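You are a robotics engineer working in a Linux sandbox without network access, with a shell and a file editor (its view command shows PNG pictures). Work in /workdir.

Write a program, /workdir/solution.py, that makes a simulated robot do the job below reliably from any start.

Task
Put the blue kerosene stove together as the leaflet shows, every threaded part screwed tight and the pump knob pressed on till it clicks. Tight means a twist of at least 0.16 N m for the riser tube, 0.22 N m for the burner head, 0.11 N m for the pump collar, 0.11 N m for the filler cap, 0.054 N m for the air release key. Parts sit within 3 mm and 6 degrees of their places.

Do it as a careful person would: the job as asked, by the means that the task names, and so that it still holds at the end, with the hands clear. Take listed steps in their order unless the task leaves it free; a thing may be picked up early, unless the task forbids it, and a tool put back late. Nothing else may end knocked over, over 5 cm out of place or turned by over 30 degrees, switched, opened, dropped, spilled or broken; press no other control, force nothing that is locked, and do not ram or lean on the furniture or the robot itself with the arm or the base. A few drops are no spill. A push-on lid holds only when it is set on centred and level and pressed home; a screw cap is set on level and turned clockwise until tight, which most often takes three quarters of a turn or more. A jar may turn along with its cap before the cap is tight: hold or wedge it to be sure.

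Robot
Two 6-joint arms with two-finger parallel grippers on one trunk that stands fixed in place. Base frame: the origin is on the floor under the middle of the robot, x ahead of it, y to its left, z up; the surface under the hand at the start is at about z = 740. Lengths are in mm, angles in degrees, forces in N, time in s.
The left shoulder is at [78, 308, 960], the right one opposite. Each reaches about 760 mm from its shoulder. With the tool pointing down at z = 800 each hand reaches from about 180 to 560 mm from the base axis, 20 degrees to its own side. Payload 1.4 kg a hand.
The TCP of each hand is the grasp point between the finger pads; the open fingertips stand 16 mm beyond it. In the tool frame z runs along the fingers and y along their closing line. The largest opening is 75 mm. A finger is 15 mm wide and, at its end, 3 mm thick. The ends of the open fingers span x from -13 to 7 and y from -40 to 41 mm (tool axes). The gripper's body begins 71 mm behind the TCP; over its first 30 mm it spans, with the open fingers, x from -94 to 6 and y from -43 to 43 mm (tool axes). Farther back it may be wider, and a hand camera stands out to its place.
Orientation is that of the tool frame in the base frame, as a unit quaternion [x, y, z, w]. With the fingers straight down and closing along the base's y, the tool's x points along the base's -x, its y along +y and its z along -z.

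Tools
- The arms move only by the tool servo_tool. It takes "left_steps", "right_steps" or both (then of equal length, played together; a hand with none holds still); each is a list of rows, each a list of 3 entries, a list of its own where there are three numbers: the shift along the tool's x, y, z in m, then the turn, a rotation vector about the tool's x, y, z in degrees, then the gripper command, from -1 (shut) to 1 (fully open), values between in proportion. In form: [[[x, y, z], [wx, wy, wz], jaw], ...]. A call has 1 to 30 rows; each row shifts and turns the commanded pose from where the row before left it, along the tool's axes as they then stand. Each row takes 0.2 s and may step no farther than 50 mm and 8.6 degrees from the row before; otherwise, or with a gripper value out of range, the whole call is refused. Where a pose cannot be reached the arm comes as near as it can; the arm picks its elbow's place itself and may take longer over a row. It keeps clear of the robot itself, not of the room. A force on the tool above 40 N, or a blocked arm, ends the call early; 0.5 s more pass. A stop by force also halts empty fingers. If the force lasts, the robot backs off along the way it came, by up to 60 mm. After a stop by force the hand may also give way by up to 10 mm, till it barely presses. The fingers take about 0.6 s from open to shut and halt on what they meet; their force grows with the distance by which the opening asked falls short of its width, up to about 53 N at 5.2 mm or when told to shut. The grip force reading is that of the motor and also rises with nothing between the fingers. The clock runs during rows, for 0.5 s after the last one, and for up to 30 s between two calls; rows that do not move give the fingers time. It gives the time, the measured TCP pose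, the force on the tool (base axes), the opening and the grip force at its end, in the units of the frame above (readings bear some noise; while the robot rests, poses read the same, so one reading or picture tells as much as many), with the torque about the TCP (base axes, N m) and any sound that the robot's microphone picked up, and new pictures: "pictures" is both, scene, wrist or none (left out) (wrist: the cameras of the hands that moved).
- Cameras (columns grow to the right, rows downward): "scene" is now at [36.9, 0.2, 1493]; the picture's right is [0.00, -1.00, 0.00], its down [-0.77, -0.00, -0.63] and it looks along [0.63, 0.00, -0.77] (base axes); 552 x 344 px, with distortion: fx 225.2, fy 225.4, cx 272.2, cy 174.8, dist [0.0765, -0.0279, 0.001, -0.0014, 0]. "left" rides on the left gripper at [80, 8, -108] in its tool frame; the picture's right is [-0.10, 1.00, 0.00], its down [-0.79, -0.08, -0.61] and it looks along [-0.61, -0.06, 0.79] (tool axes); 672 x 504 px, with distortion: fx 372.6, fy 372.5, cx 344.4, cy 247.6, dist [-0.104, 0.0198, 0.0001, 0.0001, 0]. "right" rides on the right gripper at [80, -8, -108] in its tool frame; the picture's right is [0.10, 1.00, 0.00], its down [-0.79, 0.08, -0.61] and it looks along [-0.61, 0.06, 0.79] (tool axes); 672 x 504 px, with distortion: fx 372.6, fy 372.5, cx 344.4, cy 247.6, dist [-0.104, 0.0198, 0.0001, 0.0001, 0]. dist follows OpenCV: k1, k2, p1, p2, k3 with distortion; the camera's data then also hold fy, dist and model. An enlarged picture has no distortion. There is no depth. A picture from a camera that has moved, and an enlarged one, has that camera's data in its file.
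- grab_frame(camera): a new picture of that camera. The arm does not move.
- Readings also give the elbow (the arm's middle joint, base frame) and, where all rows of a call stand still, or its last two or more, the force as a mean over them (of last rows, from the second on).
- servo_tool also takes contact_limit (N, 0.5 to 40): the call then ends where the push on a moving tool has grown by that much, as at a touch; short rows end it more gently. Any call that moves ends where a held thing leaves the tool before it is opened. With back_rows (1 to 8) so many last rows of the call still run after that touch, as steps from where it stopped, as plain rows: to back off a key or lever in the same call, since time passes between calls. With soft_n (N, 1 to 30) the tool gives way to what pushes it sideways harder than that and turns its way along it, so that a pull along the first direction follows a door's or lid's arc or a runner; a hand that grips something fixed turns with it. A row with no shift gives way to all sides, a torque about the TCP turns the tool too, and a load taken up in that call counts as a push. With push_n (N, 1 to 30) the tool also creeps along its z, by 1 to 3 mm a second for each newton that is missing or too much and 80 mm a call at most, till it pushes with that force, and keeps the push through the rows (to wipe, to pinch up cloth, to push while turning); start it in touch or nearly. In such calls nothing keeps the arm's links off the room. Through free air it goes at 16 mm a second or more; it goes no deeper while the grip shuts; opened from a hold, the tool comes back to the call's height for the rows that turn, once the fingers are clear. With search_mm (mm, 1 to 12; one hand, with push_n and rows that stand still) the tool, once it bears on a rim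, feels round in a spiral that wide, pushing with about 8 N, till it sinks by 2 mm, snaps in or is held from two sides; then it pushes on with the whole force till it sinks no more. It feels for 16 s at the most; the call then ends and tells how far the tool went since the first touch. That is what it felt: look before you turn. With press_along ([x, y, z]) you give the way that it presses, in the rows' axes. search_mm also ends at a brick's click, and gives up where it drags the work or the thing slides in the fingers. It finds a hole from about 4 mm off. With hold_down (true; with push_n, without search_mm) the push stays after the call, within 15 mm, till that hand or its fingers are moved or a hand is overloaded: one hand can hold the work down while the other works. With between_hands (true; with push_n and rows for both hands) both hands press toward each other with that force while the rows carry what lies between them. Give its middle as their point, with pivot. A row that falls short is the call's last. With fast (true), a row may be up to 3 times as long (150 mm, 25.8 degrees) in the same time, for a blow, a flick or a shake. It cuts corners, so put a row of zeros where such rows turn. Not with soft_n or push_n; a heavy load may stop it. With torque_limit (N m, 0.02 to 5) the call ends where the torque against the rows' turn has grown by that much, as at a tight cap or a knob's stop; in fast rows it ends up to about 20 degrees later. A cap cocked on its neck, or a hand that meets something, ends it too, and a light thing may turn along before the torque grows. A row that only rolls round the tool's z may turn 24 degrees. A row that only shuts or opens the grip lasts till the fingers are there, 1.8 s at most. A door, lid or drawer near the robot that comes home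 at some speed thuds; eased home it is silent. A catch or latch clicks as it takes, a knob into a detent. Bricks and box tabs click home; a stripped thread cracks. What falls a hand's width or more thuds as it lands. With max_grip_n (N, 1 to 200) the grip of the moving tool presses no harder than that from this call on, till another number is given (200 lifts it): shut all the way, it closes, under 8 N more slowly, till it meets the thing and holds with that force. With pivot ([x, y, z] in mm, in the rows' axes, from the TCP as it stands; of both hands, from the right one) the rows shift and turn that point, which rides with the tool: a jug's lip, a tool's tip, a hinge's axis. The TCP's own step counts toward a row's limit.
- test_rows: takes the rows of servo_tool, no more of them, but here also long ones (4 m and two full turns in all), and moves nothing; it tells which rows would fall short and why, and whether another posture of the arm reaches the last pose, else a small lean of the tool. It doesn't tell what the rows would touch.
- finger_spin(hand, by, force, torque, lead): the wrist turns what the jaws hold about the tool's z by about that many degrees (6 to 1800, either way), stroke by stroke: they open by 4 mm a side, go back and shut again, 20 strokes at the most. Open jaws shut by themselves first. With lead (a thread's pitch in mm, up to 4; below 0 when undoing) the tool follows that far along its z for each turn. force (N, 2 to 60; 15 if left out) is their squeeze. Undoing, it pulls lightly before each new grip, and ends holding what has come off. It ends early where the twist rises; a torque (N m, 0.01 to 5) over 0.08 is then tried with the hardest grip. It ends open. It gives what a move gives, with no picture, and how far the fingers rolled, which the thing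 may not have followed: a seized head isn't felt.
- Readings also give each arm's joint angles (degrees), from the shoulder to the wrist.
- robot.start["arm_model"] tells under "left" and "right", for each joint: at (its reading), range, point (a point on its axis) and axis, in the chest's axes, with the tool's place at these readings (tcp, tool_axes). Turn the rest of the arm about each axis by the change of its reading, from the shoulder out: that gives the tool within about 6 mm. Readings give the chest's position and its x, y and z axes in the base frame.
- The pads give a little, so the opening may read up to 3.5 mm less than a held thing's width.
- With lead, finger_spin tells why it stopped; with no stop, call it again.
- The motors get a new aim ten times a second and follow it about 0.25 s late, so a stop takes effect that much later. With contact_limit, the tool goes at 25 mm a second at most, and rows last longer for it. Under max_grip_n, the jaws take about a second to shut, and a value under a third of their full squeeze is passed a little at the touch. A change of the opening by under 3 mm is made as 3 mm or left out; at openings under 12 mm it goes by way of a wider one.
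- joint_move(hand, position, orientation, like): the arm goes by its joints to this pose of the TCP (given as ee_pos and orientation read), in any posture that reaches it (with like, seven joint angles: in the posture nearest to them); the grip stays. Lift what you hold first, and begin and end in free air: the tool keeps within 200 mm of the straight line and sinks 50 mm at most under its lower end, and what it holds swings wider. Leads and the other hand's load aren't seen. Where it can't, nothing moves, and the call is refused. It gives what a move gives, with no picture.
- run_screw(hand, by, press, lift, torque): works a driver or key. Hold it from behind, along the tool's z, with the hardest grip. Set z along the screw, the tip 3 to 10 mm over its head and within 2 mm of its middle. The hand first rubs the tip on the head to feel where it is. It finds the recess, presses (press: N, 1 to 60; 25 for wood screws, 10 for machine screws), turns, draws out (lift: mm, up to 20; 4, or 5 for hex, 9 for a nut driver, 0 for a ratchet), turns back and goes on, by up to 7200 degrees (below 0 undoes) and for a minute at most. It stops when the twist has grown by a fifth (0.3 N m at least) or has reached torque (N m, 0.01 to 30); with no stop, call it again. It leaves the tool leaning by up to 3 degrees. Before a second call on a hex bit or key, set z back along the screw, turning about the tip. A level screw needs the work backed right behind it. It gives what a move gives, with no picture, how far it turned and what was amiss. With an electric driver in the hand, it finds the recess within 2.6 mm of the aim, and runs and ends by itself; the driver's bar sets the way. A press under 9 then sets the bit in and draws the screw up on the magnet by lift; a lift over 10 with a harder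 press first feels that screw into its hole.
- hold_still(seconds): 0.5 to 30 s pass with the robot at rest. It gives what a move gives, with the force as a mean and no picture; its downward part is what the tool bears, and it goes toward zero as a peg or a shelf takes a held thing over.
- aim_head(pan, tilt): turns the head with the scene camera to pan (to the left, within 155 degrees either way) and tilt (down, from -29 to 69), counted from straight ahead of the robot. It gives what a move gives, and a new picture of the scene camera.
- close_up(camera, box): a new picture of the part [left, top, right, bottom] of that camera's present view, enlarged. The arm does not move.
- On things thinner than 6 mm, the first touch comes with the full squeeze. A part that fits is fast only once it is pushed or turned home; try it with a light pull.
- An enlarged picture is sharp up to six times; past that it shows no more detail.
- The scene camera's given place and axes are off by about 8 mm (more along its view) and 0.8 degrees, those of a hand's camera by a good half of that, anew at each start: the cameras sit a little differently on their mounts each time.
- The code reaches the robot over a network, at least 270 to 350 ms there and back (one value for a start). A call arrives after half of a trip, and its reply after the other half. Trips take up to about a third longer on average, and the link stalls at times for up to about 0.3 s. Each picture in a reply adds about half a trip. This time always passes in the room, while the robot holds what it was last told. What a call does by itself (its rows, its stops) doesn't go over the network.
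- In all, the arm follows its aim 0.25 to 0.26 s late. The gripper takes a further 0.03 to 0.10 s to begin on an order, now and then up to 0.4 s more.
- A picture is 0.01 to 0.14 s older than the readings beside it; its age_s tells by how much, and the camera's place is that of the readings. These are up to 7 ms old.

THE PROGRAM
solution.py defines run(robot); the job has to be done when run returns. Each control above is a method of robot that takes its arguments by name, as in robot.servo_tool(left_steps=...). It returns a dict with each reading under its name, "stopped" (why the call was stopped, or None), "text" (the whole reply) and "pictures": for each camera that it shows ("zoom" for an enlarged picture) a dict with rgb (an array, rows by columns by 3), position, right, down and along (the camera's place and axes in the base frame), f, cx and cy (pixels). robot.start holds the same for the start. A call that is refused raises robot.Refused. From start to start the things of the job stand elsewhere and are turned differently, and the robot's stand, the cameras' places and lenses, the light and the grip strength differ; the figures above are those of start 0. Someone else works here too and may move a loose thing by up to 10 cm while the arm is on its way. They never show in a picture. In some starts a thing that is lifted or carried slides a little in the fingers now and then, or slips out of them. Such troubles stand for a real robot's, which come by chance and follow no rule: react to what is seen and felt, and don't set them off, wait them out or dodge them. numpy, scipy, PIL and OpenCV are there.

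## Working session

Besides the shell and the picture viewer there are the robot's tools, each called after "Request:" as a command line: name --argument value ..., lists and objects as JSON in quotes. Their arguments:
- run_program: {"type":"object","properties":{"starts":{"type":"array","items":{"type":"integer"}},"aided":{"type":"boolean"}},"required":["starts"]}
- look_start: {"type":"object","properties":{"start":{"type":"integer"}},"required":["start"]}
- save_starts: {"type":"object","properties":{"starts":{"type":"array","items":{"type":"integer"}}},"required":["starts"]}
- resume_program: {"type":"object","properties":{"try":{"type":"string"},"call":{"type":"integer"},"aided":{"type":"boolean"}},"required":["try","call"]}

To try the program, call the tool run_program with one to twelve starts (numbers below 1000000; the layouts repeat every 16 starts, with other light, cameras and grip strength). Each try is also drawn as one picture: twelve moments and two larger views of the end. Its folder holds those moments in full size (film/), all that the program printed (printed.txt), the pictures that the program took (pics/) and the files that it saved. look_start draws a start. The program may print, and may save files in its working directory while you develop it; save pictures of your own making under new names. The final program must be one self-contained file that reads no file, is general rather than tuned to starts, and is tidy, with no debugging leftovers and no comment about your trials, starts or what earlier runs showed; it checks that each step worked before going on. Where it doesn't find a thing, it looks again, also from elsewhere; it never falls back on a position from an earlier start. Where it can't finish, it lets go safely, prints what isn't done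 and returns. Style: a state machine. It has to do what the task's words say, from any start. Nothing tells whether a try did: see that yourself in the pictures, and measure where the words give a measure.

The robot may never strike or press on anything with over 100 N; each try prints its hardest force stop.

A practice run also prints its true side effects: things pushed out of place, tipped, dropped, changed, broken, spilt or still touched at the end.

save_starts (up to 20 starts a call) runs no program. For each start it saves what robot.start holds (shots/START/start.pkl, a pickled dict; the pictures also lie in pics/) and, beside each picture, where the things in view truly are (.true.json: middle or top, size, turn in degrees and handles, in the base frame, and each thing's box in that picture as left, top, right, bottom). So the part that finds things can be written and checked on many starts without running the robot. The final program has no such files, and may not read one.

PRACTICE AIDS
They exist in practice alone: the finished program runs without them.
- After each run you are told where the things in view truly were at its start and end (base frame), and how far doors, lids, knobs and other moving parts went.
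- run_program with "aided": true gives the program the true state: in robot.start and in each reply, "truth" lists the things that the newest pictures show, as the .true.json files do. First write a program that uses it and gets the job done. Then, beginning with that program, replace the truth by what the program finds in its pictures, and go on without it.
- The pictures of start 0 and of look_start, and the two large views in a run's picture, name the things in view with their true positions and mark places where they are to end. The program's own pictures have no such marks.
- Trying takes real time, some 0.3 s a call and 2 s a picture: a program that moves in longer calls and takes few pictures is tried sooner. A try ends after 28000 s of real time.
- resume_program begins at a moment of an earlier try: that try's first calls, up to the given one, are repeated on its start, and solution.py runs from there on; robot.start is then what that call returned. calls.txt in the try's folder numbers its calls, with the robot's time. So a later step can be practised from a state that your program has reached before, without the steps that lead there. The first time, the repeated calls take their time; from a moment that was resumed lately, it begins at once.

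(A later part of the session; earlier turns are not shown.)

```bash
cd /workdir && cat src/k_fitting.py
```

```text
from j_skills import *


# ---------------------------------------------------------------------------
# Fitting a held part to the stove
# ---------------------------------------------------------------------------

SEARCH_PATTERN = [(0, 0), (0, 1.3), (0, -1.3), (0, 0), (-1.2, 2.4), (-1.2, -2.4), (1.2, 0)]
SIGHT_BIAS = 1.1
THREAD_PITCH, THREAD_LENGTH = 1.0, 3.5
SPARE_TURNS = 1100
# Twists at the wrist (N m): the most that a free part and the arm's friction take in long and in short strokes,
# and what proves a part tight at once.
STROKE_TWIST, STEP_TWIST, SURE_TWIST = 0.5, 0.4, 0.8
COLLAR_DEPTH, ROD_PLAY = 12.0, 9.0
ROLL_STIFFNESS = STIFFNESS[5] / 1000


class Fitting:
    """The work of one hand on one part at its seat; goal is where the part has to go, as last measured.

    A part is set down tipped and a little short of its mate, so that its low edge dips in; a shove then takes it
    to where that edge catches, and there it is stood upright.
    """

    def __init__(self, grasp, seat, engaged=None, turned=0.0):
        self.hand, self.part, self.width, self.seat = grasp.hand, grasp.thing, grasp.width, seat
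        self.bench, self.name = self.hand.bench, seat.kind.name
        self.grip = self.taken = self.part.local
        options = (seatings(self.hand, self.part, seat, self.grip, self.width, slack) for slack in (1, -1, -3))
        goals = next(filter(None, options), None)
        if not goals:
            raise Trouble(f'the seat of the {self.name} is out of reach')
        self.goal = goals[len(goals) // 2 if seat.threaded else 0]
        step = seat.kind.period or 15
        span = min(15 * (len(goals) - 1), 210) // step * step
        first = -15 * (len(goals) // 2 - (len(goals) - 1 - span // 15) // 2)
        if engaged is not None:
            first += wrap(yaw_of(engaged) - yaw_of(self.goal))
            self.goal = flat_pose(engaged[:3, 3], yaw_of(engaged))
        self.sweep, self.lag = (first, first + span), 0 * UP
        self.turned, self.reached = turned, 0.0
        self.secure = not seat.threaded and seat.kind is not KNOB
        self.choose_tip()

    def choose_tip(self):
        """Settle which edge of the part is the low one, and by how much it is tipped."""
        hand, seat = self.hand, self.seat
        inward = heading(hand.base - self.goal[:3, 3])
        if seat.kind is LEG:
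            inward -= wrap(inward - yaw_of(self.goal) - 45, 90)
        posts, outline = self.bench.posts([self.part]), hand.outline(self.width)
        for self.tip, side in ((seat.tip, 0), (seat.tip, 180), (0.6 * seat.tip, 0), (0.6 * seat.tip, 180), (0, 0)):
            self.low = toward(inward + side)
            tools = [self.tool(seat.entry + height, tip=self.tip) for height in (-4, 0, HOVER)]
            if all(hand.reaches(tool, 1) for tool in tools) and hand.gap(tools[1], outline, posts) > 4:
                break
        self.way = self.low if seat.peg else -self.low
        DEV.say('tip', self.tip, side, self.low, hand.joints_for(tools[1]), self.sweep)  # dev

    def tool(self, height, turned=0.0, aside=0 * UP, tip=0.0):
        """The tool's pose with the part at a height above its seat."""
        frame = shifted(self.goal @ flat_pose(height * UP, -turned), aside)
        return nudged(frame, np.r_[0, 0, 0, tip * np.cross(UP, self.low)]) @ inverse(self.grip)

    @property
    def foot(self):
        return apply(self.hand.frame, self.grip[:3, 3])

    @property
    def offset(self):
        """Where the part's foot is, counted from its seat."""
        return self.foot - self.goal[:3, 3]

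    @property
    def astray(self):
        return norm(self.offset[:2]) > (5 if self.seat.threaded and self.offset[2] < self.seat.entry else 6.5)

    @property
    def over_seat(self):
        """Whether the part, let go where it is, may well come to rest on its mate."""
        offset = self.part.place - self.goal[:3, 3]
        return norm(offset[:2]) < 30 and (self.seat.kind is not PLUNGER or offset[2] < self.seat.entry - 4)

    @property
    def angle(self):
        """How far the hand has turned clockwise from the goal."""
        middle = sum(self.sweep) / 2
        return middle + wrap(yaw_of(self.goal) - yaw_of(self.hand.frame @ self.grip) - middle)

    @property
    def twist(self):
        return (self.hand.order - self.hand.joints)[5] * ROLL_STIFFNESS

    def note(self, word):  # dev
        DEV.say(word, self.offset, lean_of(self.hand.frame @ self.grip), self.hand.width, DEV.truth(self.name, self.seat.local[:2, 3]))  # dev

    def hover_pose(self, height, tip):
        """Pegs wait beside their holes, against whose darkness their ends would not show."""
        across = unit(np.cross(UP, self.tool(height)[:3, 0]))
        places = [self.tool(height + HOVER, aside=side * 20 * self.seat.peg * across, tip=tip) for side in (1, -1, 0)]
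        outline, posts = self.hand.outline(self.width, self.part.kind, self.grip), self.bench.posts([self.part])
        return next((tool for tool in places if self.hand.reaches(tool) and self.hand.gap(tool, outline, posts) > 9),
                    places[-1])

    def rising(self, height):
        """The tool's pose straight above where it is, with the part no lower than height."""
        return shifted(self.hand.frame, max(height - self.offset[2], 0) * UP)

    def measure(self):
        """Find the part and the tank in the same pictures."""
        hand, tank = self.hand, self.bench.tank
        check_hold(hand, self.width)
        wide, near = hand.look(), hand.look(self.part.place + 5 * UP, 1.8 if self.part.kind.large else 2.2)
        if not hand.inspect([wide, near], self.taken):
            raise Trouble(f'the {self.name} does not show in the fingers')
        self.grip, yaw = self.part.local, yaw_of(self.goal) - yaw_of(tank.frame)
        seat = hand.locate_tank([wide, near]) @ flat_pose(self.seat.local[:3, 3], yaw)
        sight = unit((self.foot - apply(hand.frame @ inverse(wide.tool), wide.eye)) * (1, 1, 0))
        self.goal = shifted(seat, SIGHT_BIAS * (self.part.kind is not RING) * sight)
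        self.note('measured')  # dev

    def lift_for(self, joints, height):
        """The shoulder's turn that lifts the part by height."""
        return math.degrees(height / -joint_twists(self.hand.base, joints, self.foot)[0][1, 2])

    def poise(self, height, aside, tip):
        """Aim the part from above, so that the shoulder alone can set it down; returns the joints for that."""
        hand, target = self.hand, self.goal[:3, 3] + aside + height * UP
        joints, lifted = hand.joints_for(self.tool(height, 0, aside, tip)), self.rising(height + 10)
        above = joints - SHOULDER_ONLY * self.lift_for(joints, 10)
        hand.follow(hand.line(lifted, 6) + hand.line(hand.tool_for(above), 8, 3, lifted)[:-1] + [above])
        for tolerance in (0.12, 0.17, 0.22, 0.3):
            above = hand.fine_joints(self.grip[:3, 3], target)
            above[1] = above[1] - self.lift_for(above, 9) if self.offset[2] < height + 4.5 else hand.joints[1]
            hand.point_wrist(above)
            joints = hand.fine_joints(self.grip[:3, 3], target)
            DEV.say('  wrist', (joints - hand.joints)[3:5], self.offset[2] - height)  # dev
            if norm((joints - hand.joints) * WRIST_ONLY) < tolerance and self.offset[2] > height + 2:
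                break
        return joints

    def shove(self, way_to_go):
        """Urge the part along its way, harder and harder, till it catches; False if it slides on instead."""
        hand, start, wag = self.hand, self.offset, 0.2 * self.seat.push * np.cross(UP, self.way)
        rest, gone = hand.order - hand.way * hand.friction * WRIST_ONLY, 0.0
        for share in (0.4, 0.8, 1.25, 1.75, 2.3):
            force = share * self.seat.push
            if force > 4.5 or share > 2 and gone > way_to_go or force > 4 and gone > way_to_go + 2:
                break
            hand.urge(rest, [force * self.way + side * wag for side in (1, -1, 1, -1, 0)], self.grip[:3, 3])
            moved, before = self.offset - start, gone
            gone = moved @ self.way
            DEV.say('  shove', force, moved @ self.way, moved @ np.cross(UP, self.way), moved[2], DEV.truth(self.name, self.seat.local[:2, 3]))  # dev
            if moved[2] < -2.5 or gone > way_to_go + 8 or before > way_to_go and gone < before + 1.3:
                break
        return gone < way_to_go + 8

    def settle(self):
        """Take the shove off, and wag the part under a firm downward push so that it centres itself."""
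        hand, foot, wag = self.hand, self.grip[:3, 3], 0.4 * self.seat.push * np.cross(UP, self.way)
        rest = hand.joints + hand.sag + hand.friction * SHOULDER_ONLY + hand.load_for(hand.joints, -1.6 * self.seat.push * UP, foot)
        hand.urge(rest, [share * wag for share in (0, 1, -1, 0.6, -0.6, 0.3, 0)], foot)
        hand.way = 1.0 * SHOULDER_ONLY
        self.note(' settled')  # dev

    def work_down(self, upright, twists, bias=0 * UP):
        """Take the part through poses about an upright one, bearing down on it all the while, and let it sink."""
        frames = [nudged(upright, twist) for twist in twists] + [shifted(upright, -depth * UP) for depth in (0, 2, 4)]
        path = [self.hand.joints_for(frame @ inverse(self.grip), self.hand.play) for frame in frames]
        self.hand.bear(path, bias - 1.4 * self.seat.push * UP, self.grip[:3, 3])

    def stand_upright(self, foot):
        upright = flat_pose(foot, yaw_of(self.goal))
        twist = twist_between(upright, self.hand.frame @ self.grip)
        shares = np.linspace(1, 0, int(max(norm(twist[:3]) / 2.5, norm(twist[3:]) / 1.7)) + 2)[1:-1]
        self.work_down(upright, [share * twist for share in shares], 0.15 * self.seat.push * self.way)
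        self.note(' upright')  # dev

    def wobble(self):
        leans = [np.r_[0, 0, 0, 2.2 * toward(angle)] for angle in range(0, 450, 45)]
        self.work_down(flat_pose(self.foot, yaw_of(self.goal)), leans)
        self.note(' wobbled')  # dev

    def try_entry(self, height, aside, tip):
        """One try at getting the part into its mate; True if it has gone in.

        Above the entry the mate is the plunger's rod, which goes along with a shove and has to be brought back.
        A leg that lands early is pressed down too hard to be shoved.
        """
        seat, on_rod = self.seat, height > self.seat.entry
        self.hand.land(self.poise(height, aside - seat.run_up * bool(tip) * self.way, tip), seat.landing, self.grip[:3, 3])
        self.note(' landed')  # dev
        landed = self.offset[2]
        if seat.kind is LEG and landed > height + 0.5:
            self.goal = shifted(self.goal, min(landed - height + 2.5, 6) * UP)
            return False
        if landed > height - (5.5 if tip else 2.5):
            if not tip or not self.shove(seat.run_up + ROD_PLAY * on_rod):
                return False
            self.settle()
        if seat.threaded and not on_rod:
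            thread = seat.turns / 360 * THREAD_PITCH
            deepest, inside = thread - 6.5, max(landed - max(0.45 * (height - thread), 2.6), 0.3 * height + 0.7 * thread - 1.2)
        else:
            deepest, inside = -10, height - min(0.55 * height, 7.5 if height > 20 else 5.5)
        self.stand_upright(self.foot - on_rod * self.offset * (1, 1, 0))
        if self.offset[2] > inside and not self.astray:
            self.wobble()
        entered = deepest < self.offset[2] < inside and (norm(self.offset[:2]) < ROD_PLAY + 2 if on_rod else not self.astray)
        DEV.hook('verdict', self, entered)  # dev
        return entered and (seat.kind is not KNOB or self.press_home())

    def enter(self, height, tip):
        """Find the way in at the height where the part meets its mate."""
        for count, (along, across) in enumerate(SEARCH_PATTERN):
            if count == 3:
                self.hand.go(self.rising(height + 12), step=6)
                self.hand.go(self.hover_pose(height + 12 * (height > self.seat.entry), tip), step=10)
                self.measure()
            check_hold(self.hand, self.width)
            DEV.say('try', count)  # dev
            if self.try_entry(height, along * self.way + across * np.cross(UP, self.way), tip):
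                self.goal = shifted(self.goal, self.offset * (1, 1, 0))
                return
        self.hand.go(self.rising(self.seat.clear + HOVER), step=8)
        raise Trouble(f'the {self.name} does not go in')

    def slide_down(self, end, enough, force):
        """Lower the part along its mate; it has to get below enough."""
        start = self.offset[2]
        for height in np.linspace(start, end, int(max(start - end, 0) / 14) + 2)[1:]:
            self.hand.press(self.hand.line(self.tool(height), 3.5, 2), force)
            self.note(f' lower {height:.0f} {force}')  # dev
            if self.offset[2] > max(height + 3, enough - 2):
                self.wobble()
            if self.offset[2] > height + 6:
                break
        if self.offset[2] > enough or norm(self.offset[:2]) > (11 if self.seat.kind in LONG_KINDS else 6.5):
            self.hand.go(self.rising(self.seat.clear + HOVER), step=8)
            raise Trouble(f'the {self.name} does not slide down')

    def centre(self, height, tolerance):
        """Hold the part over its seat at a height, by small moves of the shoulder and the wrist."""
        hand = self.hand
        for _ in range(4):
            level = abs(height - self.offset[2]) < 2
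            if level and norm(self.offset[:2]) < tolerance:
                break
            joints = hand.fine_joints(self.grip[:3, 3], self.goal[:3, 3] + (self.offset[2] if level else height) * UP)
            joints[1] = hand.joints[1] if level else joints[1]
            hand.point_wrist(joints)
            self.note(f' trim {height}')  # dev

    def lay_ring(self):
        """Lower the ring between the legs' tips. Nothing centres it there, so it is measured again on the way."""
        self.hand.go(self.tool(16), step=6)
        self.centre(14, 2.0)
        self.measure()
        self.centre(9, 1.2)
        self.centre(4, 0.6)

    def insert(self):
        """Bring the part from the air into its mate: to its seat, or to the start of its thread."""
        seat = self.seat
        self.hand.travel(self.hover_pose(seat.clear, self.tip))
        self.measure()
        DEV.hook('trials', self)  # dev
        if seat.kind is RING:
            return self.lay_ring()
        if seat.kind is COLLAR:
            self.enter(seat.clear - COLLAR_DEPTH, self.tip)
            self.slide_down(seat.entry + 12, seat.entry + 18, 0)
            self.measure()
        self.enter(seat.entry, self.tip)
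        if not seat.threaded and seat.kind is not KNOB:
            self.slide_down(0, seat.drop, 1.5)

    def press_home(self):
        """Press down, harder and harder, till the part snaps in."""
        hand = self.hand
        joints, rest, hand.sounds = hand.joints, hand.order, ''
        for force in range(6, 43, 6):
            going = hand.send(hand.rows([rest + hand.load_for(joints, (less - force) * UP) for less in (4.5, 3, 1.5, 0)]))
            self.note(f' press {force:.0f} {hand.reply[hand.side + "_wrist_force"]}')  # dev
            self.secure = 'snap' in hand.sounds or 'click' in hand.sounds
            if self.secure or not going or norm(self.offset[:2]) > 7 + 0.2 * force:
                break
        hand.send(hand.rows(np.linspace(hand.order, hand.joints + hand.sag, 6)[1:]))
        self.note(' eased')  # dev
        return self.secure

    def arc(self, height, start, end, lag=0 * UP):
        """Joints for a turn about the part, slowing down at its end so that the arm does not swing past."""
        steps = np.r_[0, np.ones(int(abs(end - start) / 21)), 0.6, 0.3, 0.1]
        angles = start + (end - start) * np.cumsum(steps) / steps.sum()
        return [self.hand.joints_for(self.tool(height, angle) @ pose(-lag)) for angle in angles]

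    @property
    def forced_apart(self):
        """Whether the fingers stand wider than the flats that they held."""
        return self.hand.width > self.width + 1.2

    def regrip(self, height, squeeze):
        """Open the hand, take it back as far as its sweep and the part's flats allow, and shut it."""
        hand, step = self.hand, self.part.kind.period or 1
        self.reached -= max((self.reached - self.sweep[0] + 1) // step, 0) * step
        back = hand.orders(self.arc(height, self.angle, self.reached, self.lag)[1:])
        rows = hand.rows([hand.joints + hand.sag]) + hand.rows([hand.order], min(2 * self.part.kind.radius + 16, OPEN))
        rows += hand.rows(back + back[-1:], fast=True) + hand.rows([hand.order], 0)
        if not hand.send(rows, fast=True, max_grip_n=squeeze) or hand.width < max(self.width - 4.5, 2):
            raise Trouble(f'the fingers have lost the {self.name}')

    def count_turn(self, start, least):
        self.turned += max(self.reached - start, least)
        self.hand_over(self.hand.frame @ self.grip)

    def stroke(self, height, most):
        """Turn the part on with a light grip, a new one if the sweep is used up; False if the arm was stopped."""
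        hand = self.hand
        again = self.reached > max(self.sweep[1] - 20, self.sweep[0] + self.part.kind.period - 1)
        if again:
            self.regrip(height, self.seat.squeeze)
        if self.forced_apart and self.part.kind is KEY:
            raise Trouble(f'the fingers sit askew on the {self.name}')
        start, self.reached = self.reached, min(self.sweep[1], self.reached + most)
        forth = self.arc(height, start, self.reached)
        orders = [order + hand.load_for(order, -UP) for order in hand.orders(forth[1:], forth[0])]
        going = hand.send(hand.rows(orders, fast=True), fast=True, max_grip_n=self.seat.squeeze)
        self.reached = self.reached if going else self.angle
        self.count_turn(start, 10)
        self.note(f' stroke {self.turned:.0f} h {height:.1f} tw {self.twist:.2f} lag {self.lag.round(1)}')  # dev
        if going and again and self.twist < STROKE_TWIST and not self.forced_apart:
            miss = twist_between(np.eye(4), inverse(self.tool(height, self.reached)) @ hand.frame)[:3]
            self.lag = np.clip(self.lag + 0.6 * miss * (1, 0, 1), -5, 5)
        return going

    def stands_twist(self, height):
        """Turn the part on in short steps with the hardest grip; True once it stands far more twist than it needs."""
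        hand, resisted = self.hand, 0
        self.regrip(height, 200)
        for count in range(30):
            start, late = self.angle, self.turned - self.seat.turns
            goal = self.tool(height, start + (7 if late < 80 else 14))
            going = hand.send(hand.rows(hand.orders([hand.joints_for(goal)]) * 2))
            self.reached = self.angle
            self.count_turn(start, 3)
            self.note(f' twist {self.twist:.2f} at {self.turned:.0f}')  # dev
            resisted = max(resisted + (1 if self.twist > STEP_TWIST else -1), 0)
            if going and (self.twist > SURE_TWIST or resisted >= 5):
                return True
            if not going or self.reached > self.sweep[1] - 14 + 24 * bool(resisted) or count and late < -40 and not resisted:
                break
        return False

    def screw(self):
        """Turn the part down its thread, in long strokes till it is nearly home and then in short ones.

        The key's wing forces the fingers apart once it is tight; they must not slide past its corners.
        """
        def sunk():
            return min(self.turned / 360 * THREAD_PITCH, THREAD_LENGTH)
        top, free = self.offset[2] + sunk(), not self.turned
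        self.hand_over(self.part.frame)
        while not self.secure:
            left = self.seat.turns - 10 - self.turned
            if left < -SPARE_TURNS:
                raise Trouble(f'the {self.name} does not get tight')
            if self.seat.kind is KEY:
                self.secure = self.stroke(top - sunk(), 62) and self.forced_apart
            elif free and left > 15:
                free = self.stroke(top - sunk(), left) and self.twist < STROKE_TWIST and not self.forced_apart
            else:
                self.secure, free = self.stands_twist(top - sunk()), True

    def hand_over(self, frame):
        """Count the part as a piece of the stove, in its seat and turned like frame."""
        tank = self.bench.tank
        self.part.local, self.part.carrier = flat_pose(self.seat.local[:3, 3], yaw_of(frame) - yaw_of(tank.frame)), tank

    def release(self):
        hand, part = self.hand, self.part
        self.hand_over(part.frame)
        room = 9 if part.kind is INNER_CAP else 14
        hand.let_go(max(self.width, 2 * part.kind.radius * self.seat.threaded) + room)
        withdraw(hand, 45)
        hand.send(hand.rows([hand.order] * 2, OPEN), max_grip_n=200)


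def stove_views(hand, part):
    """A wide and a close view of a part on the stove, placed in the tank's frame by the tank that they show."""
    views = [hand.look(), hand.look(part.middle, 1.5 if part.kind.large else 2.2)]
    tank = hand.bench.sight_tank(views)
    for view in views if tank else ():
        view.frame = inverse(tank.frame) @ view.frame
        view.gripper = [(shapes, inverse(tank.frame) @ frame) for shapes, frame in view.gripper]
    return views if tank else []


def seen_on_stove(bench, part, views):
    """The part's pose in the tank's frame as these views show it, or None."""
    if not views:
        return None
    kind, fits = part.kind, []
    others = [(shapes, inverse(bench.tank.frame) @ frame) for shapes, frame in bench.bodies([part])]
    yaws = {RISER: (20, -20), KEY: (30, -30, 60, -60, 90)}.get(kind, ())
    lean = 0.7 if kind is LEG else 2
    for height, yaw in [(0, 0)] + [(0, yaw) for yaw in yaws] + [(8, 0)]:
        guess = part.local @ flat_pose(height * UP, yaw)
        fits.append(fit_body(views, kind.shapes, guess, [1, 1, 3, lean, lean, 12], 6, 0, others))
        DEV.say('SITS', kind.name, len(views), twist_between(part.local, fits[-1].frame), fits[-1].support, fits[-1].count, DEV.truth(kind.name, part.local[:2, 3]))  # dev
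        if fits[-1].support > 0.75:
            break
    fit = max(fits, key=lambda fit: fit.support + 0.1 * (fit is fits[0]))
    return fit.frame if fit.support > 0.55 else None
```

```bash
cd /workdir && cat src/h_hand.py && cat kn.py && cat src/e_arm.py
```

```text
from g_bench import *


# ---------------------------------------------------------------------------
# An arm with its gripper and camera
# ---------------------------------------------------------------------------

ARM_ERRORS = {'offsets': ([0] * 6, [1, 1, 1, 2.5, 2.5, 2.5]),
              'backlash': ([0.19, 0.02, 0.02, 0.1, 0.15, 0.08], [0.05] * 6),
              'droop': ([0] * 6, [0.01, 0.5, 0.5, 0.5, 0.5, 0.5]),
              'tool': ([0] * 6, [4, 4, 4, 1.5, 1.5, 1.5]),
              'base': ([0] * 6, [4, 4, 3, 0.4, 0.4, 0.7])}
CLEAR_SIGHT = unit(vec(-0.3, -0.02, 1))
OPEN = 75.0
PINCH = vec(-1, 0, 8)
WRIST_MOTORS, MOTOR_RADIUS = np.array([(0, 0, 0), (0, 0, -WRIST), (58, 0, -WRIST)]), 30.0
SLIDES = [vec(x, 0, z) for x, z in ((0, 0), (2, -8), (0, -4), (2, 6), (6, 0), (-6, 0))]


class Hand(Drive):
    """Poses here are where the tool truly is, as far as the belief tells."""

    def __init__(self, robot, side, bench):
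        self.bench, self.belief = bench, bench.belief
        super().__init__(robot, side)
        self.unknowns = self.belief.add(*(np.ravel(column) for column in zip(*ARM_ERRORS.values())))
        self.lens = View(robot.start['pictures'][side])
        self.mount = inverse(read_pose(robot.start, side)) @ self.lens.told
        self.fingers = np.eye(4)
        self.parking = joints_for(self.base, pose((250, self.sign * 470, 985), tool_axes(self.sign * 40, 10)))

    @property
    def held(self):
        return next(iter(self.bench.load_of(self)), None)

    def send(self, rows, **options):
        width, going = self.width, super().send(rows, **options)
        if self.held and self.width < width - 3:
            raise Trouble(f'the {self.held.kind.name} has slipped in the fingers')
        return going

    def model(self, joints, play):
        """The pose of the camera's bracket at this posture, as a function of the unknowns."""
        middle = apply(tool_at(self.base, joints), vec(-44, 0, -100))
        levers = joint_twists(self.base, joints, middle)[0][:, 2] / 300

        def bracket(values):
            offsets, backlash, droop, slant, footing = values[self.unknowns].reshape(5, 6)
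            frame = tool_at(self.base, joints + offsets - backlash * play + droop * levers)
            return nudged(frame @ nudged(np.eye(4), slant), footing, self.base)
        return bracket

    def tool_for(self, joints, play=0):
        return self.model(joints, play)(self.belief.values) @ self.fingers

    @property
    def frame(self):
        return self.tool_for(self.joints, self.play)

    def joints_for(self, tool, play=0):
        """The joint readings at which the tool truly has this pose, or comes nearest to it."""
        joints = joints_for(self.base, tool, stretch=True)
        for _ in range(3):
            wanted = tool_at(self.base, joints) @ inverse(self.tool_for(joints, play)) @ tool
            joints = joints_for(self.base, wanted, stretch=True)
        return joints

    def reaches(self, tool, slack=0.0):
        joints = joints_for(self.base, tool, stretch=True)
        return joint_slack(joints) > -12 and self.sign * joints[0] > -INWARD_SWIVEL and joint_slack(self.joints_for(tool)) > slack

    def outline(self, width, kind=None, grip=None):
        """Points (x, y, z, radius) of the gripper and of what it holds, in the tool's frame."""
        points = hull_points(round(width))
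        points = np.c_[points, np.zeros(len(points))]
        if kind:
            load = np.vstack([kind.posts, np.c_[kind.corners, np.full(len(kind.corners), 0.01)]])
            points = np.vstack([points, np.c_[apply(grip, load[:, :3]), load[:, 3]]])
        return points

    def gap(self, tool, outline, posts):
        """The least distance to the posts and the table; fingertips and held parts may come down to the table."""
        points = np.c_[apply(tool, outline[:, :3]), outline[:, 3]]
        allowance = np.where((outline[:, 2] > -20) | (outline[:, 3] > 0), 15, 0)
        motors = apply(link_frames(self.base, joints_for(self.base, tool, stretch=True))[3], WRIST_MOTORS)
        wrist = np.c_[motors - MOTOR_RADIUS * UP, np.full(len(motors), MOTOR_RADIUS)]
        return min(gap_between(np.vstack([points, wrist]), posts), (points[:, 2] + allowance).min() - TABLE)

    def line(self, goal, step=20.0, turning=6.0, start=None):
        start = self.frame if start is None else start
        twist = twist_between(start, goal)
        count = int(max(norm(twist[:3]) / step, norm(twist[3:]) / turning)) + 1
        return [self.joints_for(nudged(start, twist * part)) for part in np.arange(1, count + 1) / count]

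    def raised(self, joints, height):
        """Joints with the tool lifted to height, tipped outward as far as the reach makes that necessary."""
        tool = tool_at(self.base, joints)
        tool[2, 3] = max(height, tool[2, 3])
        for tip in range(0, 50, 4):
            lifted = joints_for(self.base, nudged(tool, np.r_[0, 0, 0, tip * toward(joints[0] - 90)]))
            if joint_slack(lifted) > -1:
                return lifted
        return joints - vec(0, 12, 0, 0, 0, 0)

    def route(self, start, end, width):
        """A path of joints that keeps clear of the things on the table."""
        held = self.held
        outline = self.outline(self.width, held.kind, held.local) if held else self.outline(width)
        posts = self.bench.posts([held])
        ends = [self.tool_for(joints) for joints in (start, end)]
        gaps = [self.gap(tool, outline, posts) for tool in ends]
        best, widest = None, -1e9
        for lift in (None, 0, 30, 60, 100, 150, 210):
            stops = [start, end]
            if lift is not None:
                height = max(tool[2, 3] for tool in ends) + lift
                stops[1:1] = [self.raised(joints, height) for joints in stops]
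            path = [joints for pair in zip(stops, stops[1:]) for joints in self.between(*pair)]
            least = 1e9
            for joints in path:
                tool = self.tool_for(joints)
                wanted = min([28] + [gap + 0.25 * norm(tool[:3, 3] - near[:3, 3]) for gap, near in zip(gaps, ends)])
                least = min(least, self.gap(tool, outline, posts) - wanted + 1)
            if least > widest:
                best, widest = path, least
            if least >= 0:
                break
        DEV.say('tight route', round(widest)) if widest < 0 else None  # dev
        return best

    def between(self, start, end):
        """Joints on the way from start to end, a row apart."""
        tools = [tool_at(self.base, joints) for joints in np.linspace(start, end, 5)]
        steps = [twist_between(*pair) for pair in zip(tools, tools[1:])]
        count = 4 * max(max(norm(step[:3]) / 48, norm(step[3:]) / 13) for step in steps)
        return list(np.linspace(start, end, int(count + 0.97) + 1)[1:])

    def travel(self, goal, jaw=None):
        """Go to a pose, or to joints, through free air."""
        end = self.joints_for(goal) if goal.ndim == 2 else goal
        path = self.route(self.joints, end, max(self.jaw, jaw or 0))
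        self.follow(path + [end], jaw, fast=True)

    def go(self, goal, jaw=None, step=20.0):
        self.follow(self.line(goal, step), jaw)

    def park(self):
        if abs(self.joints - self.parking).max() > 8:
            self.travel(self.parking)

    def exact_joints(self, goal):
        """Joints for a pose near by, allowing for the play that the move there takes up."""
        change = self.joints_for(goal, self.play) - self.joints
        return self.joints_for(goal, np.clip(self.play + change / 0.15, -1, 1))

    def fine_joints(self, point, target):
        """Joints that bring a point of the tool to target by the shoulder and the wrist alone."""
        used = SHOULDER_ONLY + WRIST_ONLY > 0
        joints, play = self.joints.copy(), np.where(used, 1.0, self.play)
        for _ in range(3):
            shifts = joint_twists(self.base, joints, apply(tool_at(self.base, joints), point))[0]
            joints[used] += np.degrees(np.linalg.solve(shifts[used].T, target - apply(self.tool_for(joints, play), point)))
        return joints

    def miss(self, goal, point):
        """How far a point that rides with the tool is from where the goal would have it."""
        return apply(goal, point) - apply(self.frame, point)

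    def place_at(self, goal, point, tolerance, step=8.0):
        """Go straight to a pose near by, and correct till a point of the tool is within tolerance sideways."""
        self.follow(self.line(goal, step)[:-1] + [self.exact_joints(goal)])
        misses = [self.miss(goal, point)]  # dev
        for _ in range(4):
            miss = self.miss(goal, point)
            if norm(miss * (1, 1, 0.5)) < tolerance or norm(self.reply[self.side + '_wrist_force']) > 20:
                break
            self.creep(self.exact_joints(goal))
            misses.append(self.miss(goal, point))  # dev
        DEV.say('place_at', misses)  # dev

    def shut(self, **options):
        self.send(self.rows([self.order] * 2, 0), **options)

    def let_go(self, jaw):
        """Open, with the motors' push taken off first."""
        self.send(self.rows([self.joints + self.sag]) + self.rows([self.order] * 2, min(jaw, OPEN)))

    def seeing(self, point, distance, pitch, roll, lean=0.0):
        """A tool pose from which point shows clear of the fingers."""
        axes = tool_axes(heading(point - self.base), pitch) @ turn([lean, 0, 0]) @ turn([0, 0, roll])
        return pose(point - axes @ (self.mount[:3, 3] + distance * CLEAR_SIGHT), axes)

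    def visit(self, point, distance, roll=0.0, lean=0.0, pitch=0):
        """Go where the camera shows point, as upright as the reach allows; False if there is no such place."""
        outline, posts = self.outline(OPEN), self.bench.posts()
        for pitch in (*range(pitch, 56, 5), *range(pitch - 5, -31, -5)):
            tool = self.seeing(point, distance, pitch, roll, lean)
            if self.reaches(tool, 2) and self.gap(tool, outline, posts) > 35:
                self.travel(tool, OPEN)
                return True
        return False

    def look(self, at=None, magnify=1.0):
        bracket = self.model(self.joints, self.play)
        self.lens.frame = bracket(self.belief.values) @ self.mount
        if at is None:
            view = View(self.robot.grab_frame(camera=self.side)['pictures'][self.side])
        else:
            view = zoomed(self.robot, self.side, self.lens, at, magnify)
        view.place, view.unknowns = lambda values: bracket(values) @ self.mount, self.unknowns
        view.frame, view.tool = self.lens.frame, self.frame
        view.gripper = [(gripper_shapes(self.width), view.tool)]
        DEV.view(view, self.bench, self)  # dev
        return view

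    def find_fingers(self, view):
        """Measure where the fingers stand before the camera."""
        view.gripper = [(gripper_shapes(self.width)[4:], view.tool)]
        fit = fit_body([view], finger_shapes(self.width), view.tool, [5, 5, 5, 0.01, 0.01, 0.01], 12, TABLE, self.bench.bodies())
        DEV.say(self.side, 'fingers', (inverse(view.tool) @ fit.frame)[:3, 3], round(fit.support, 2))  # dev
        if fit.support > 0.6:
            self.fingers = self.fingers @ inverse(view.tool) @ fit.frame
        return fit.support > 0.6

    def inspect(self, views, expected):
        """Measure how the held part lies in the fingers; it may have slid or tipped."""
        part, view = self.held, views[0]
        axes = block_diag(view.tool[:3, :3], view.tool[:3, :3])
        others = self.bench.bodies([part])
        starts = [(slide, (2, 0.7, 2, 0.6, 0.8, 1.5), 6) for slide in SLIDES]
        starts.insert(1, (SLIDES[0], (5, 1, 5, 1, 7, 2), 14 if part.kind.large else 7))
        fits = []
        for slide, spread, reach in starts:
            fits.append(fit_body(views, part.kind.shapes, view.tool @ shifted(expected, slide),
                                 axes @ np.diag(np.square(spread)) @ axes.T, reach, TABLE, others, apply(view.tool, PINCH)))
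            DEV.say('in hand', twist_between(expected, inverse(view.tool) @ fits[-1].frame), fits[-1].support, fits[-1].clarity, fits[-1].count)  # dev
            if fits[-1].support > 0.9:
                break
        best = max(fits, key=lambda fit: fit.clarity + 0.03 * (fit is fits[0])
                   - 0.004 * norm(twist_between(view.tool @ expected, fit.frame)))
        if best.support > 0.45:
            part.local = inverse(view.tool) @ best.frame
        return best.support > 0.45

    def locate_tank(self, views):
        """The tank's pose as these views show it, which near by is truer than the belief's."""
        fit = self.bench.sight_tank(views)
        if not fit:
            raise Trouble('the tank is not in sight')
        return self.frame @ inverse(views[0].tool) @ fit.frame
from dv2 import *
import json
DEV.say=lambda *a:None
def pic(f):
    m=json.load(open(f+'.json')); m['rgb']=cv2.imread(f+'.png')[:,:,::-1].copy(); return View(m)
for n in ('163_right','164_zoom','166_right','176_right','186_right','196_right','206_right','215_right'):
    v=pic('runs/026_start527/pics/'+n); v.gripper=[]
    m=v.likeness[RED]>0.5; ys,xs=np.nonzero(m); c=vec(np.median(xs),np.median(ys))
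    for tilt in (-3,-1.5,0,1.5,3):
        v.frame=v.told@pose(rotation=turn([tilt,0,0]))
        p=v.on_level(c,TABLE+11)[0]; s=Search(v,[],True); r=[]
        for k in KNOB.ways:
            mm=s.closest(k,p-11*UP,22); r.append((k.angle,round(float(mm.quality),2)))
        f=fit_body([v],KNOB.ways[-1].shapes,s.closest(KNOB.ways[-1],p-11*UP,22).frame,[8,8,4,1,1,1],6,TABLE)
        print(n,tilt,p.round(),round(norm(p-v.eye)),r,round(f.support,2),len(list(s.spots(KNOB))))
from d_chain import *

SIDES = {'left': 1, 'right': -1}
STIFFNESS = vec(80, 80, 80, 10, 10, 10) * 1000 * math.pi / 180
USUAL_FRICTION = vec(0.4, 1.5, 1.3, 1.1, 1.05, 0.8)
TRAILING = vec(0, 0, 0, 0.4, 0.4, 0.4)
SHOULDER_ONLY, WRIST_ONLY = vec(0, 1, 0, 0, 0, 0), vec(0, 0, 0, 1, 1, 0)


def read_pose(reply, side):
    return pose(reply[side + '_ee_pos'], Rotation.from_quat(reply[side + '_orientation']).as_matrix())


class Drive:
    """Moves the joints of one arm along given paths, leading each joint by the friction that it has shown."""

    def __init__(self, robot, side):
        self.robot, self.side, self.sign = robot, side, SIDES[side]
        model = robot.start['arm_model'][side]
        self.base = vec(*model['point'][0][:2], model['point'][1][2]) + robot.start['chest position']
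        self.joints, self.sounds = None, ''
        self.play = np.zeros(6)
        self.read(robot.start)
        self.halt()
        self.sag, self.friction = vec(0, 0, -0.5, 0.3, 0, 0), USUAL_FRICTION.copy()
        self.jaw, self.adrift = 75.0, False

    def read(self, reply):
        self.reply = reply
        self.sounds += reply.get('heard') or ''
        angles = np.array(reply[self.side + '_joint angles'])[[0, 1, 3, 4, 5, 6]] - vec(0, 0, 0, 0, 90, 0)
        angles *= vec(-self.sign, 1, 1, 1, self.sign, -self.sign)
        tool = tool_at(self.base, angles)
        shifts, axes = joint_twists(self.base, angles, tool[:3, 3])
        slopes = np.vstack([np.radians(shifts.T) * 0.5, axes.T * 0.8, np.eye(6)])
        gap = twist_between(tool, read_pose(reply, self.side)) * vec(0.5, 0.5, 0.5, 0.8, 0.8, 0.8)
        joints = angles + np.linalg.lstsq(slopes, np.r_[gap, np.zeros(6)], rcond=None)[0]
        if self.joints is not None:
            self.play = np.clip(self.play + (joints - self.joints) / 0.15, -1, 1)
        self.joints = joints
        self.width = reply[self.side + '_grip_width']

    def load_for(self, joints, force, point=0 * UP):
        """By how much the motors must lead for a point of the tool to give this force (N)."""
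        return joint_twists(self.base, joints, apply(tool_at(self.base, joints), point))[0] @ force / STIFFNESS

    def force_for(self, shift):
        """The force that would move the free tool by shift."""
        shifts, _ = joint_twists(self.base, self.joints, tool_at(self.base, self.joints)[:3, 3])
        return np.linalg.solve(np.radians(shifts.T / STIFFNESS) @ shifts, shift)

    def orders(self, path, start=None):
        """Motor orders that take the joints along path; each joint is led by its friction, the way it has to go."""
        at = before = self.joints if start is None else start
        orders = []
        for index, joints in enumerate(path):
            moving = abs(joints - at) > 0.04
            self.way = np.where(moving, np.sign(joints - at), self.way)
            pace = (joints - before) * TRAILING * (index < len(path) - 1)
            orders.append(joints + self.sag + self.way * self.friction + pace)
            at, before = np.where(moving, joints, at), joints
        return orders

    def rows(self, orders, jaw=None, counts=None, fast=False):
        rows = []
        self.jaw = self.jaw if jaw is None else jaw
        orders = np.clip(orders, LOWEST - 3.5, HIGHEST + 3.5)
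        for order, count in zip(orders, self.row_counts(orders, fast) if counts is None else counts):
            for part in np.linspace(self.order, order, count + 1)[1:]:
                aim = tool_at(self.base, part)
                step = twist_between(np.eye(4), inverse(self.aim) @ aim)
                rows.append([(step[:3] / 1000).tolist(), step[3:].tolist(), float(np.clip(self.jaw / 37.5 - 1, -1, 1))])
                self.aim = aim
            self.order = order
        return rows

    def row_counts(self, orders, fast=False):
        aims = [self.aim] + [tool_at(self.base, order) for order in orders]
        steps = [twist_between(*pair) / (3 if fast else 1) for pair in zip(aims, aims[1:])]
        return [int(max(norm(step[:3]) / 45, norm(step[3:]) / 8)) + 1 for step in steps]

    def send(self, rows, **options):
        return play_rows({self: rows}, **options)

    def jump(self, joints):
        """Go to joints by the robot's own planning, which also sets the commanded pose anew."""
        tool = tool_at(self.base, joints)
        self.read(self.robot.joint_move(hand=self.side, position=tool[:3, 3].tolist(),
                                        orientation=Rotation.from_matrix(tool[:3, :3]).as_quat().tolist(),
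                                        like=list(self.reply[self.side + '_joint angles'])))
        self.order, self.aim, self.way, self.adrift = joints, tool, np.zeros(6), False

    def anchor(self):
        """Get the commanded pose in hand again, after the robot has changed it by itself."""
        try:
            self.jump(np.clip(self.joints + self.sag, LOWEST - 3.5, HIGHEST + 3.5))
        except self.robot.Refused as refusal:
            DEV.say('anchor refused', str(refusal)[:150])  # dev
            self.adrift = True

    def halt(self):
        self.order, self.aim, self.way = self.joints, tool_at(self.base, self.joints), np.zeros(6)

    def follow(self, path, jaw=None, fast=False):
        """Go along a path through free air, and learn from where the joints come to rest."""
        start = self.joints
        before = ([start] + path)[-2]
        easing = [0.25 * before + 0.75 * path[-1]] if abs(path[-1] - before).max() > 1.5 else []
        orders = self.orders(path[:-1] + easing + path[-1:])
        if self.send(self.rows(orders + orders[-1:] * (3 if fast else 1), jaw, fast=fast), fast=fast):
            miss = np.clip(path[-1] - self.joints, -1.5, 1.5) * (abs(self.joints - start) > 0.5)
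            self.sag += 0.4 * miss
            self.friction = np.clip(self.friction + 0.3 * miss * self.way, 0.4 * USUAL_FRICTION, 1.6 * USUAL_FRICTION)

    def press(self, path, force):
        """Go along a path on which the tool may meet something, and end pressing down with force."""
        orders = self.orders(path + path[-1:])
        shares = ramp(np.arange(len(orders)), len(orders) - 3, len(orders) - 1)
        load = self.load_for(path[-1], -force * UP)
        self.send(self.rows([order + share * load for order, share in zip(orders, shares)]))

    def bear(self, path, force, point):
        """Go along a path while a point of the tool bears on something with force."""
        orders = [order + self.load_for(joints, force, point) for order, joints in zip(self.orders(path), path)]
        self.send(self.rows(orders))

    def point_wrist(self, joints):
        """Move the shoulder, then bring the wrist up to its angles from below; the other joints rest."""
        rest = self.joints + self.sag
        move = (joints - self.joints) * SHOULDER_ONLY
        ahead, lead = (joints - self.joints) * WRIST_ONLY, self.friction * WRIST_ONLY
        lifted = rest + move + np.sign(move) * self.friction
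        back = np.minimum(ahead, 0) - 0.5 * WRIST_ONLY - lead
        orders = [lifted + self.way * lead] * bool(move.any())
        orders += [lifted + wrist for wrist in (back, back, ahead + lead - 0.3 * WRIST_ONLY, ahead + lead, ahead + lead)]
        self.send(self.rows(orders + [rest + move + ahead + 0.4 * lead]))
        self.sag += 0.8 * np.clip(joints - self.joints, -0.6, 0.6) * WRIST_ONLY
        self.way = 0.4 * WRIST_ONLY

    def land(self, joints, force, point):
        """Lower the shoulder alone to its angle, and on till a point of the tool bears on something with force."""
        start = self.order + (self.joints + self.sag + 0.8 * self.friction - self.order) * SHOULDER_ONLY
        end = self.order + (joints + self.sag + self.friction - self.order) * SHOULDER_ONLY
        load = self.load_for(joints, -force * UP, point)
        self.send(self.rows([start, (start + end) / 2, end, end + 0.4 * load]))
        self.way[1] = 1
        for _ in range(4):
            before = self.joints[1]
            self.send(self.rows([self.order + 0.6 * load * SHOULDER_ONLY] * 2))
            DEV.say('  land', (self.joints[1] - before) / (0.6 * load[1]), (self.joints - joints)[1])  # dev
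            if self.joints[1] - before < 0.25 * load[1] and self.joints[1] > joints[1] - 0.35:
                break

    def urge(self, rest, forces, point):
        """From the motor orders rest, push a point of the tool sideways with each of the forces in turn."""
        loads = [self.load_for(self.joints, force, point) for force in forces]
        self.send(self.rows([rest + load + np.tanh(load / 0.3) * self.friction * WRIST_ONLY for load in loads]))

    def creep(self, joints):
        """Make up for the little by which the joints have missed."""
        miss, lead = joints - self.joints, self.order - self.joints - self.sag
        onward = np.sign(miss) * lead > 0.6 * self.friction
        order = np.where(onward, self.order + miss, joints + self.sag + 0.9 * np.sign(miss) * self.friction)
        order = np.where(abs(miss) > 0.1, order, self.order)
        self.way = np.where(abs(miss) > 0.1, np.sign(miss), self.way)
        self.send(self.rows([order, order]))


def play_rows(rows_of, **options):
    """Play the rows of one arm or of both together; False if a stop has ended them."""
    robot, count = next(iter(rows_of)).robot, max(len(rows) for rows in rows_of.values())
    for first in range(0, count, 30):
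        reply = robot.servo_tool(**{arm.side + '_steps': rows[first:first + 30] for arm, rows in rows_of.items()},
                                 **options)
        cut_short = reply['stopped'] or next((key for key in reply if 'out of reach' in key), None)
        for arm in rows_of:
            arm.read(reply)
            if cut_short:
                arm.halt()
            if cut_short or arm.adrift and first + 30 >= count:
                arm.anchor()
        if cut_short:
            return False
    return True
```

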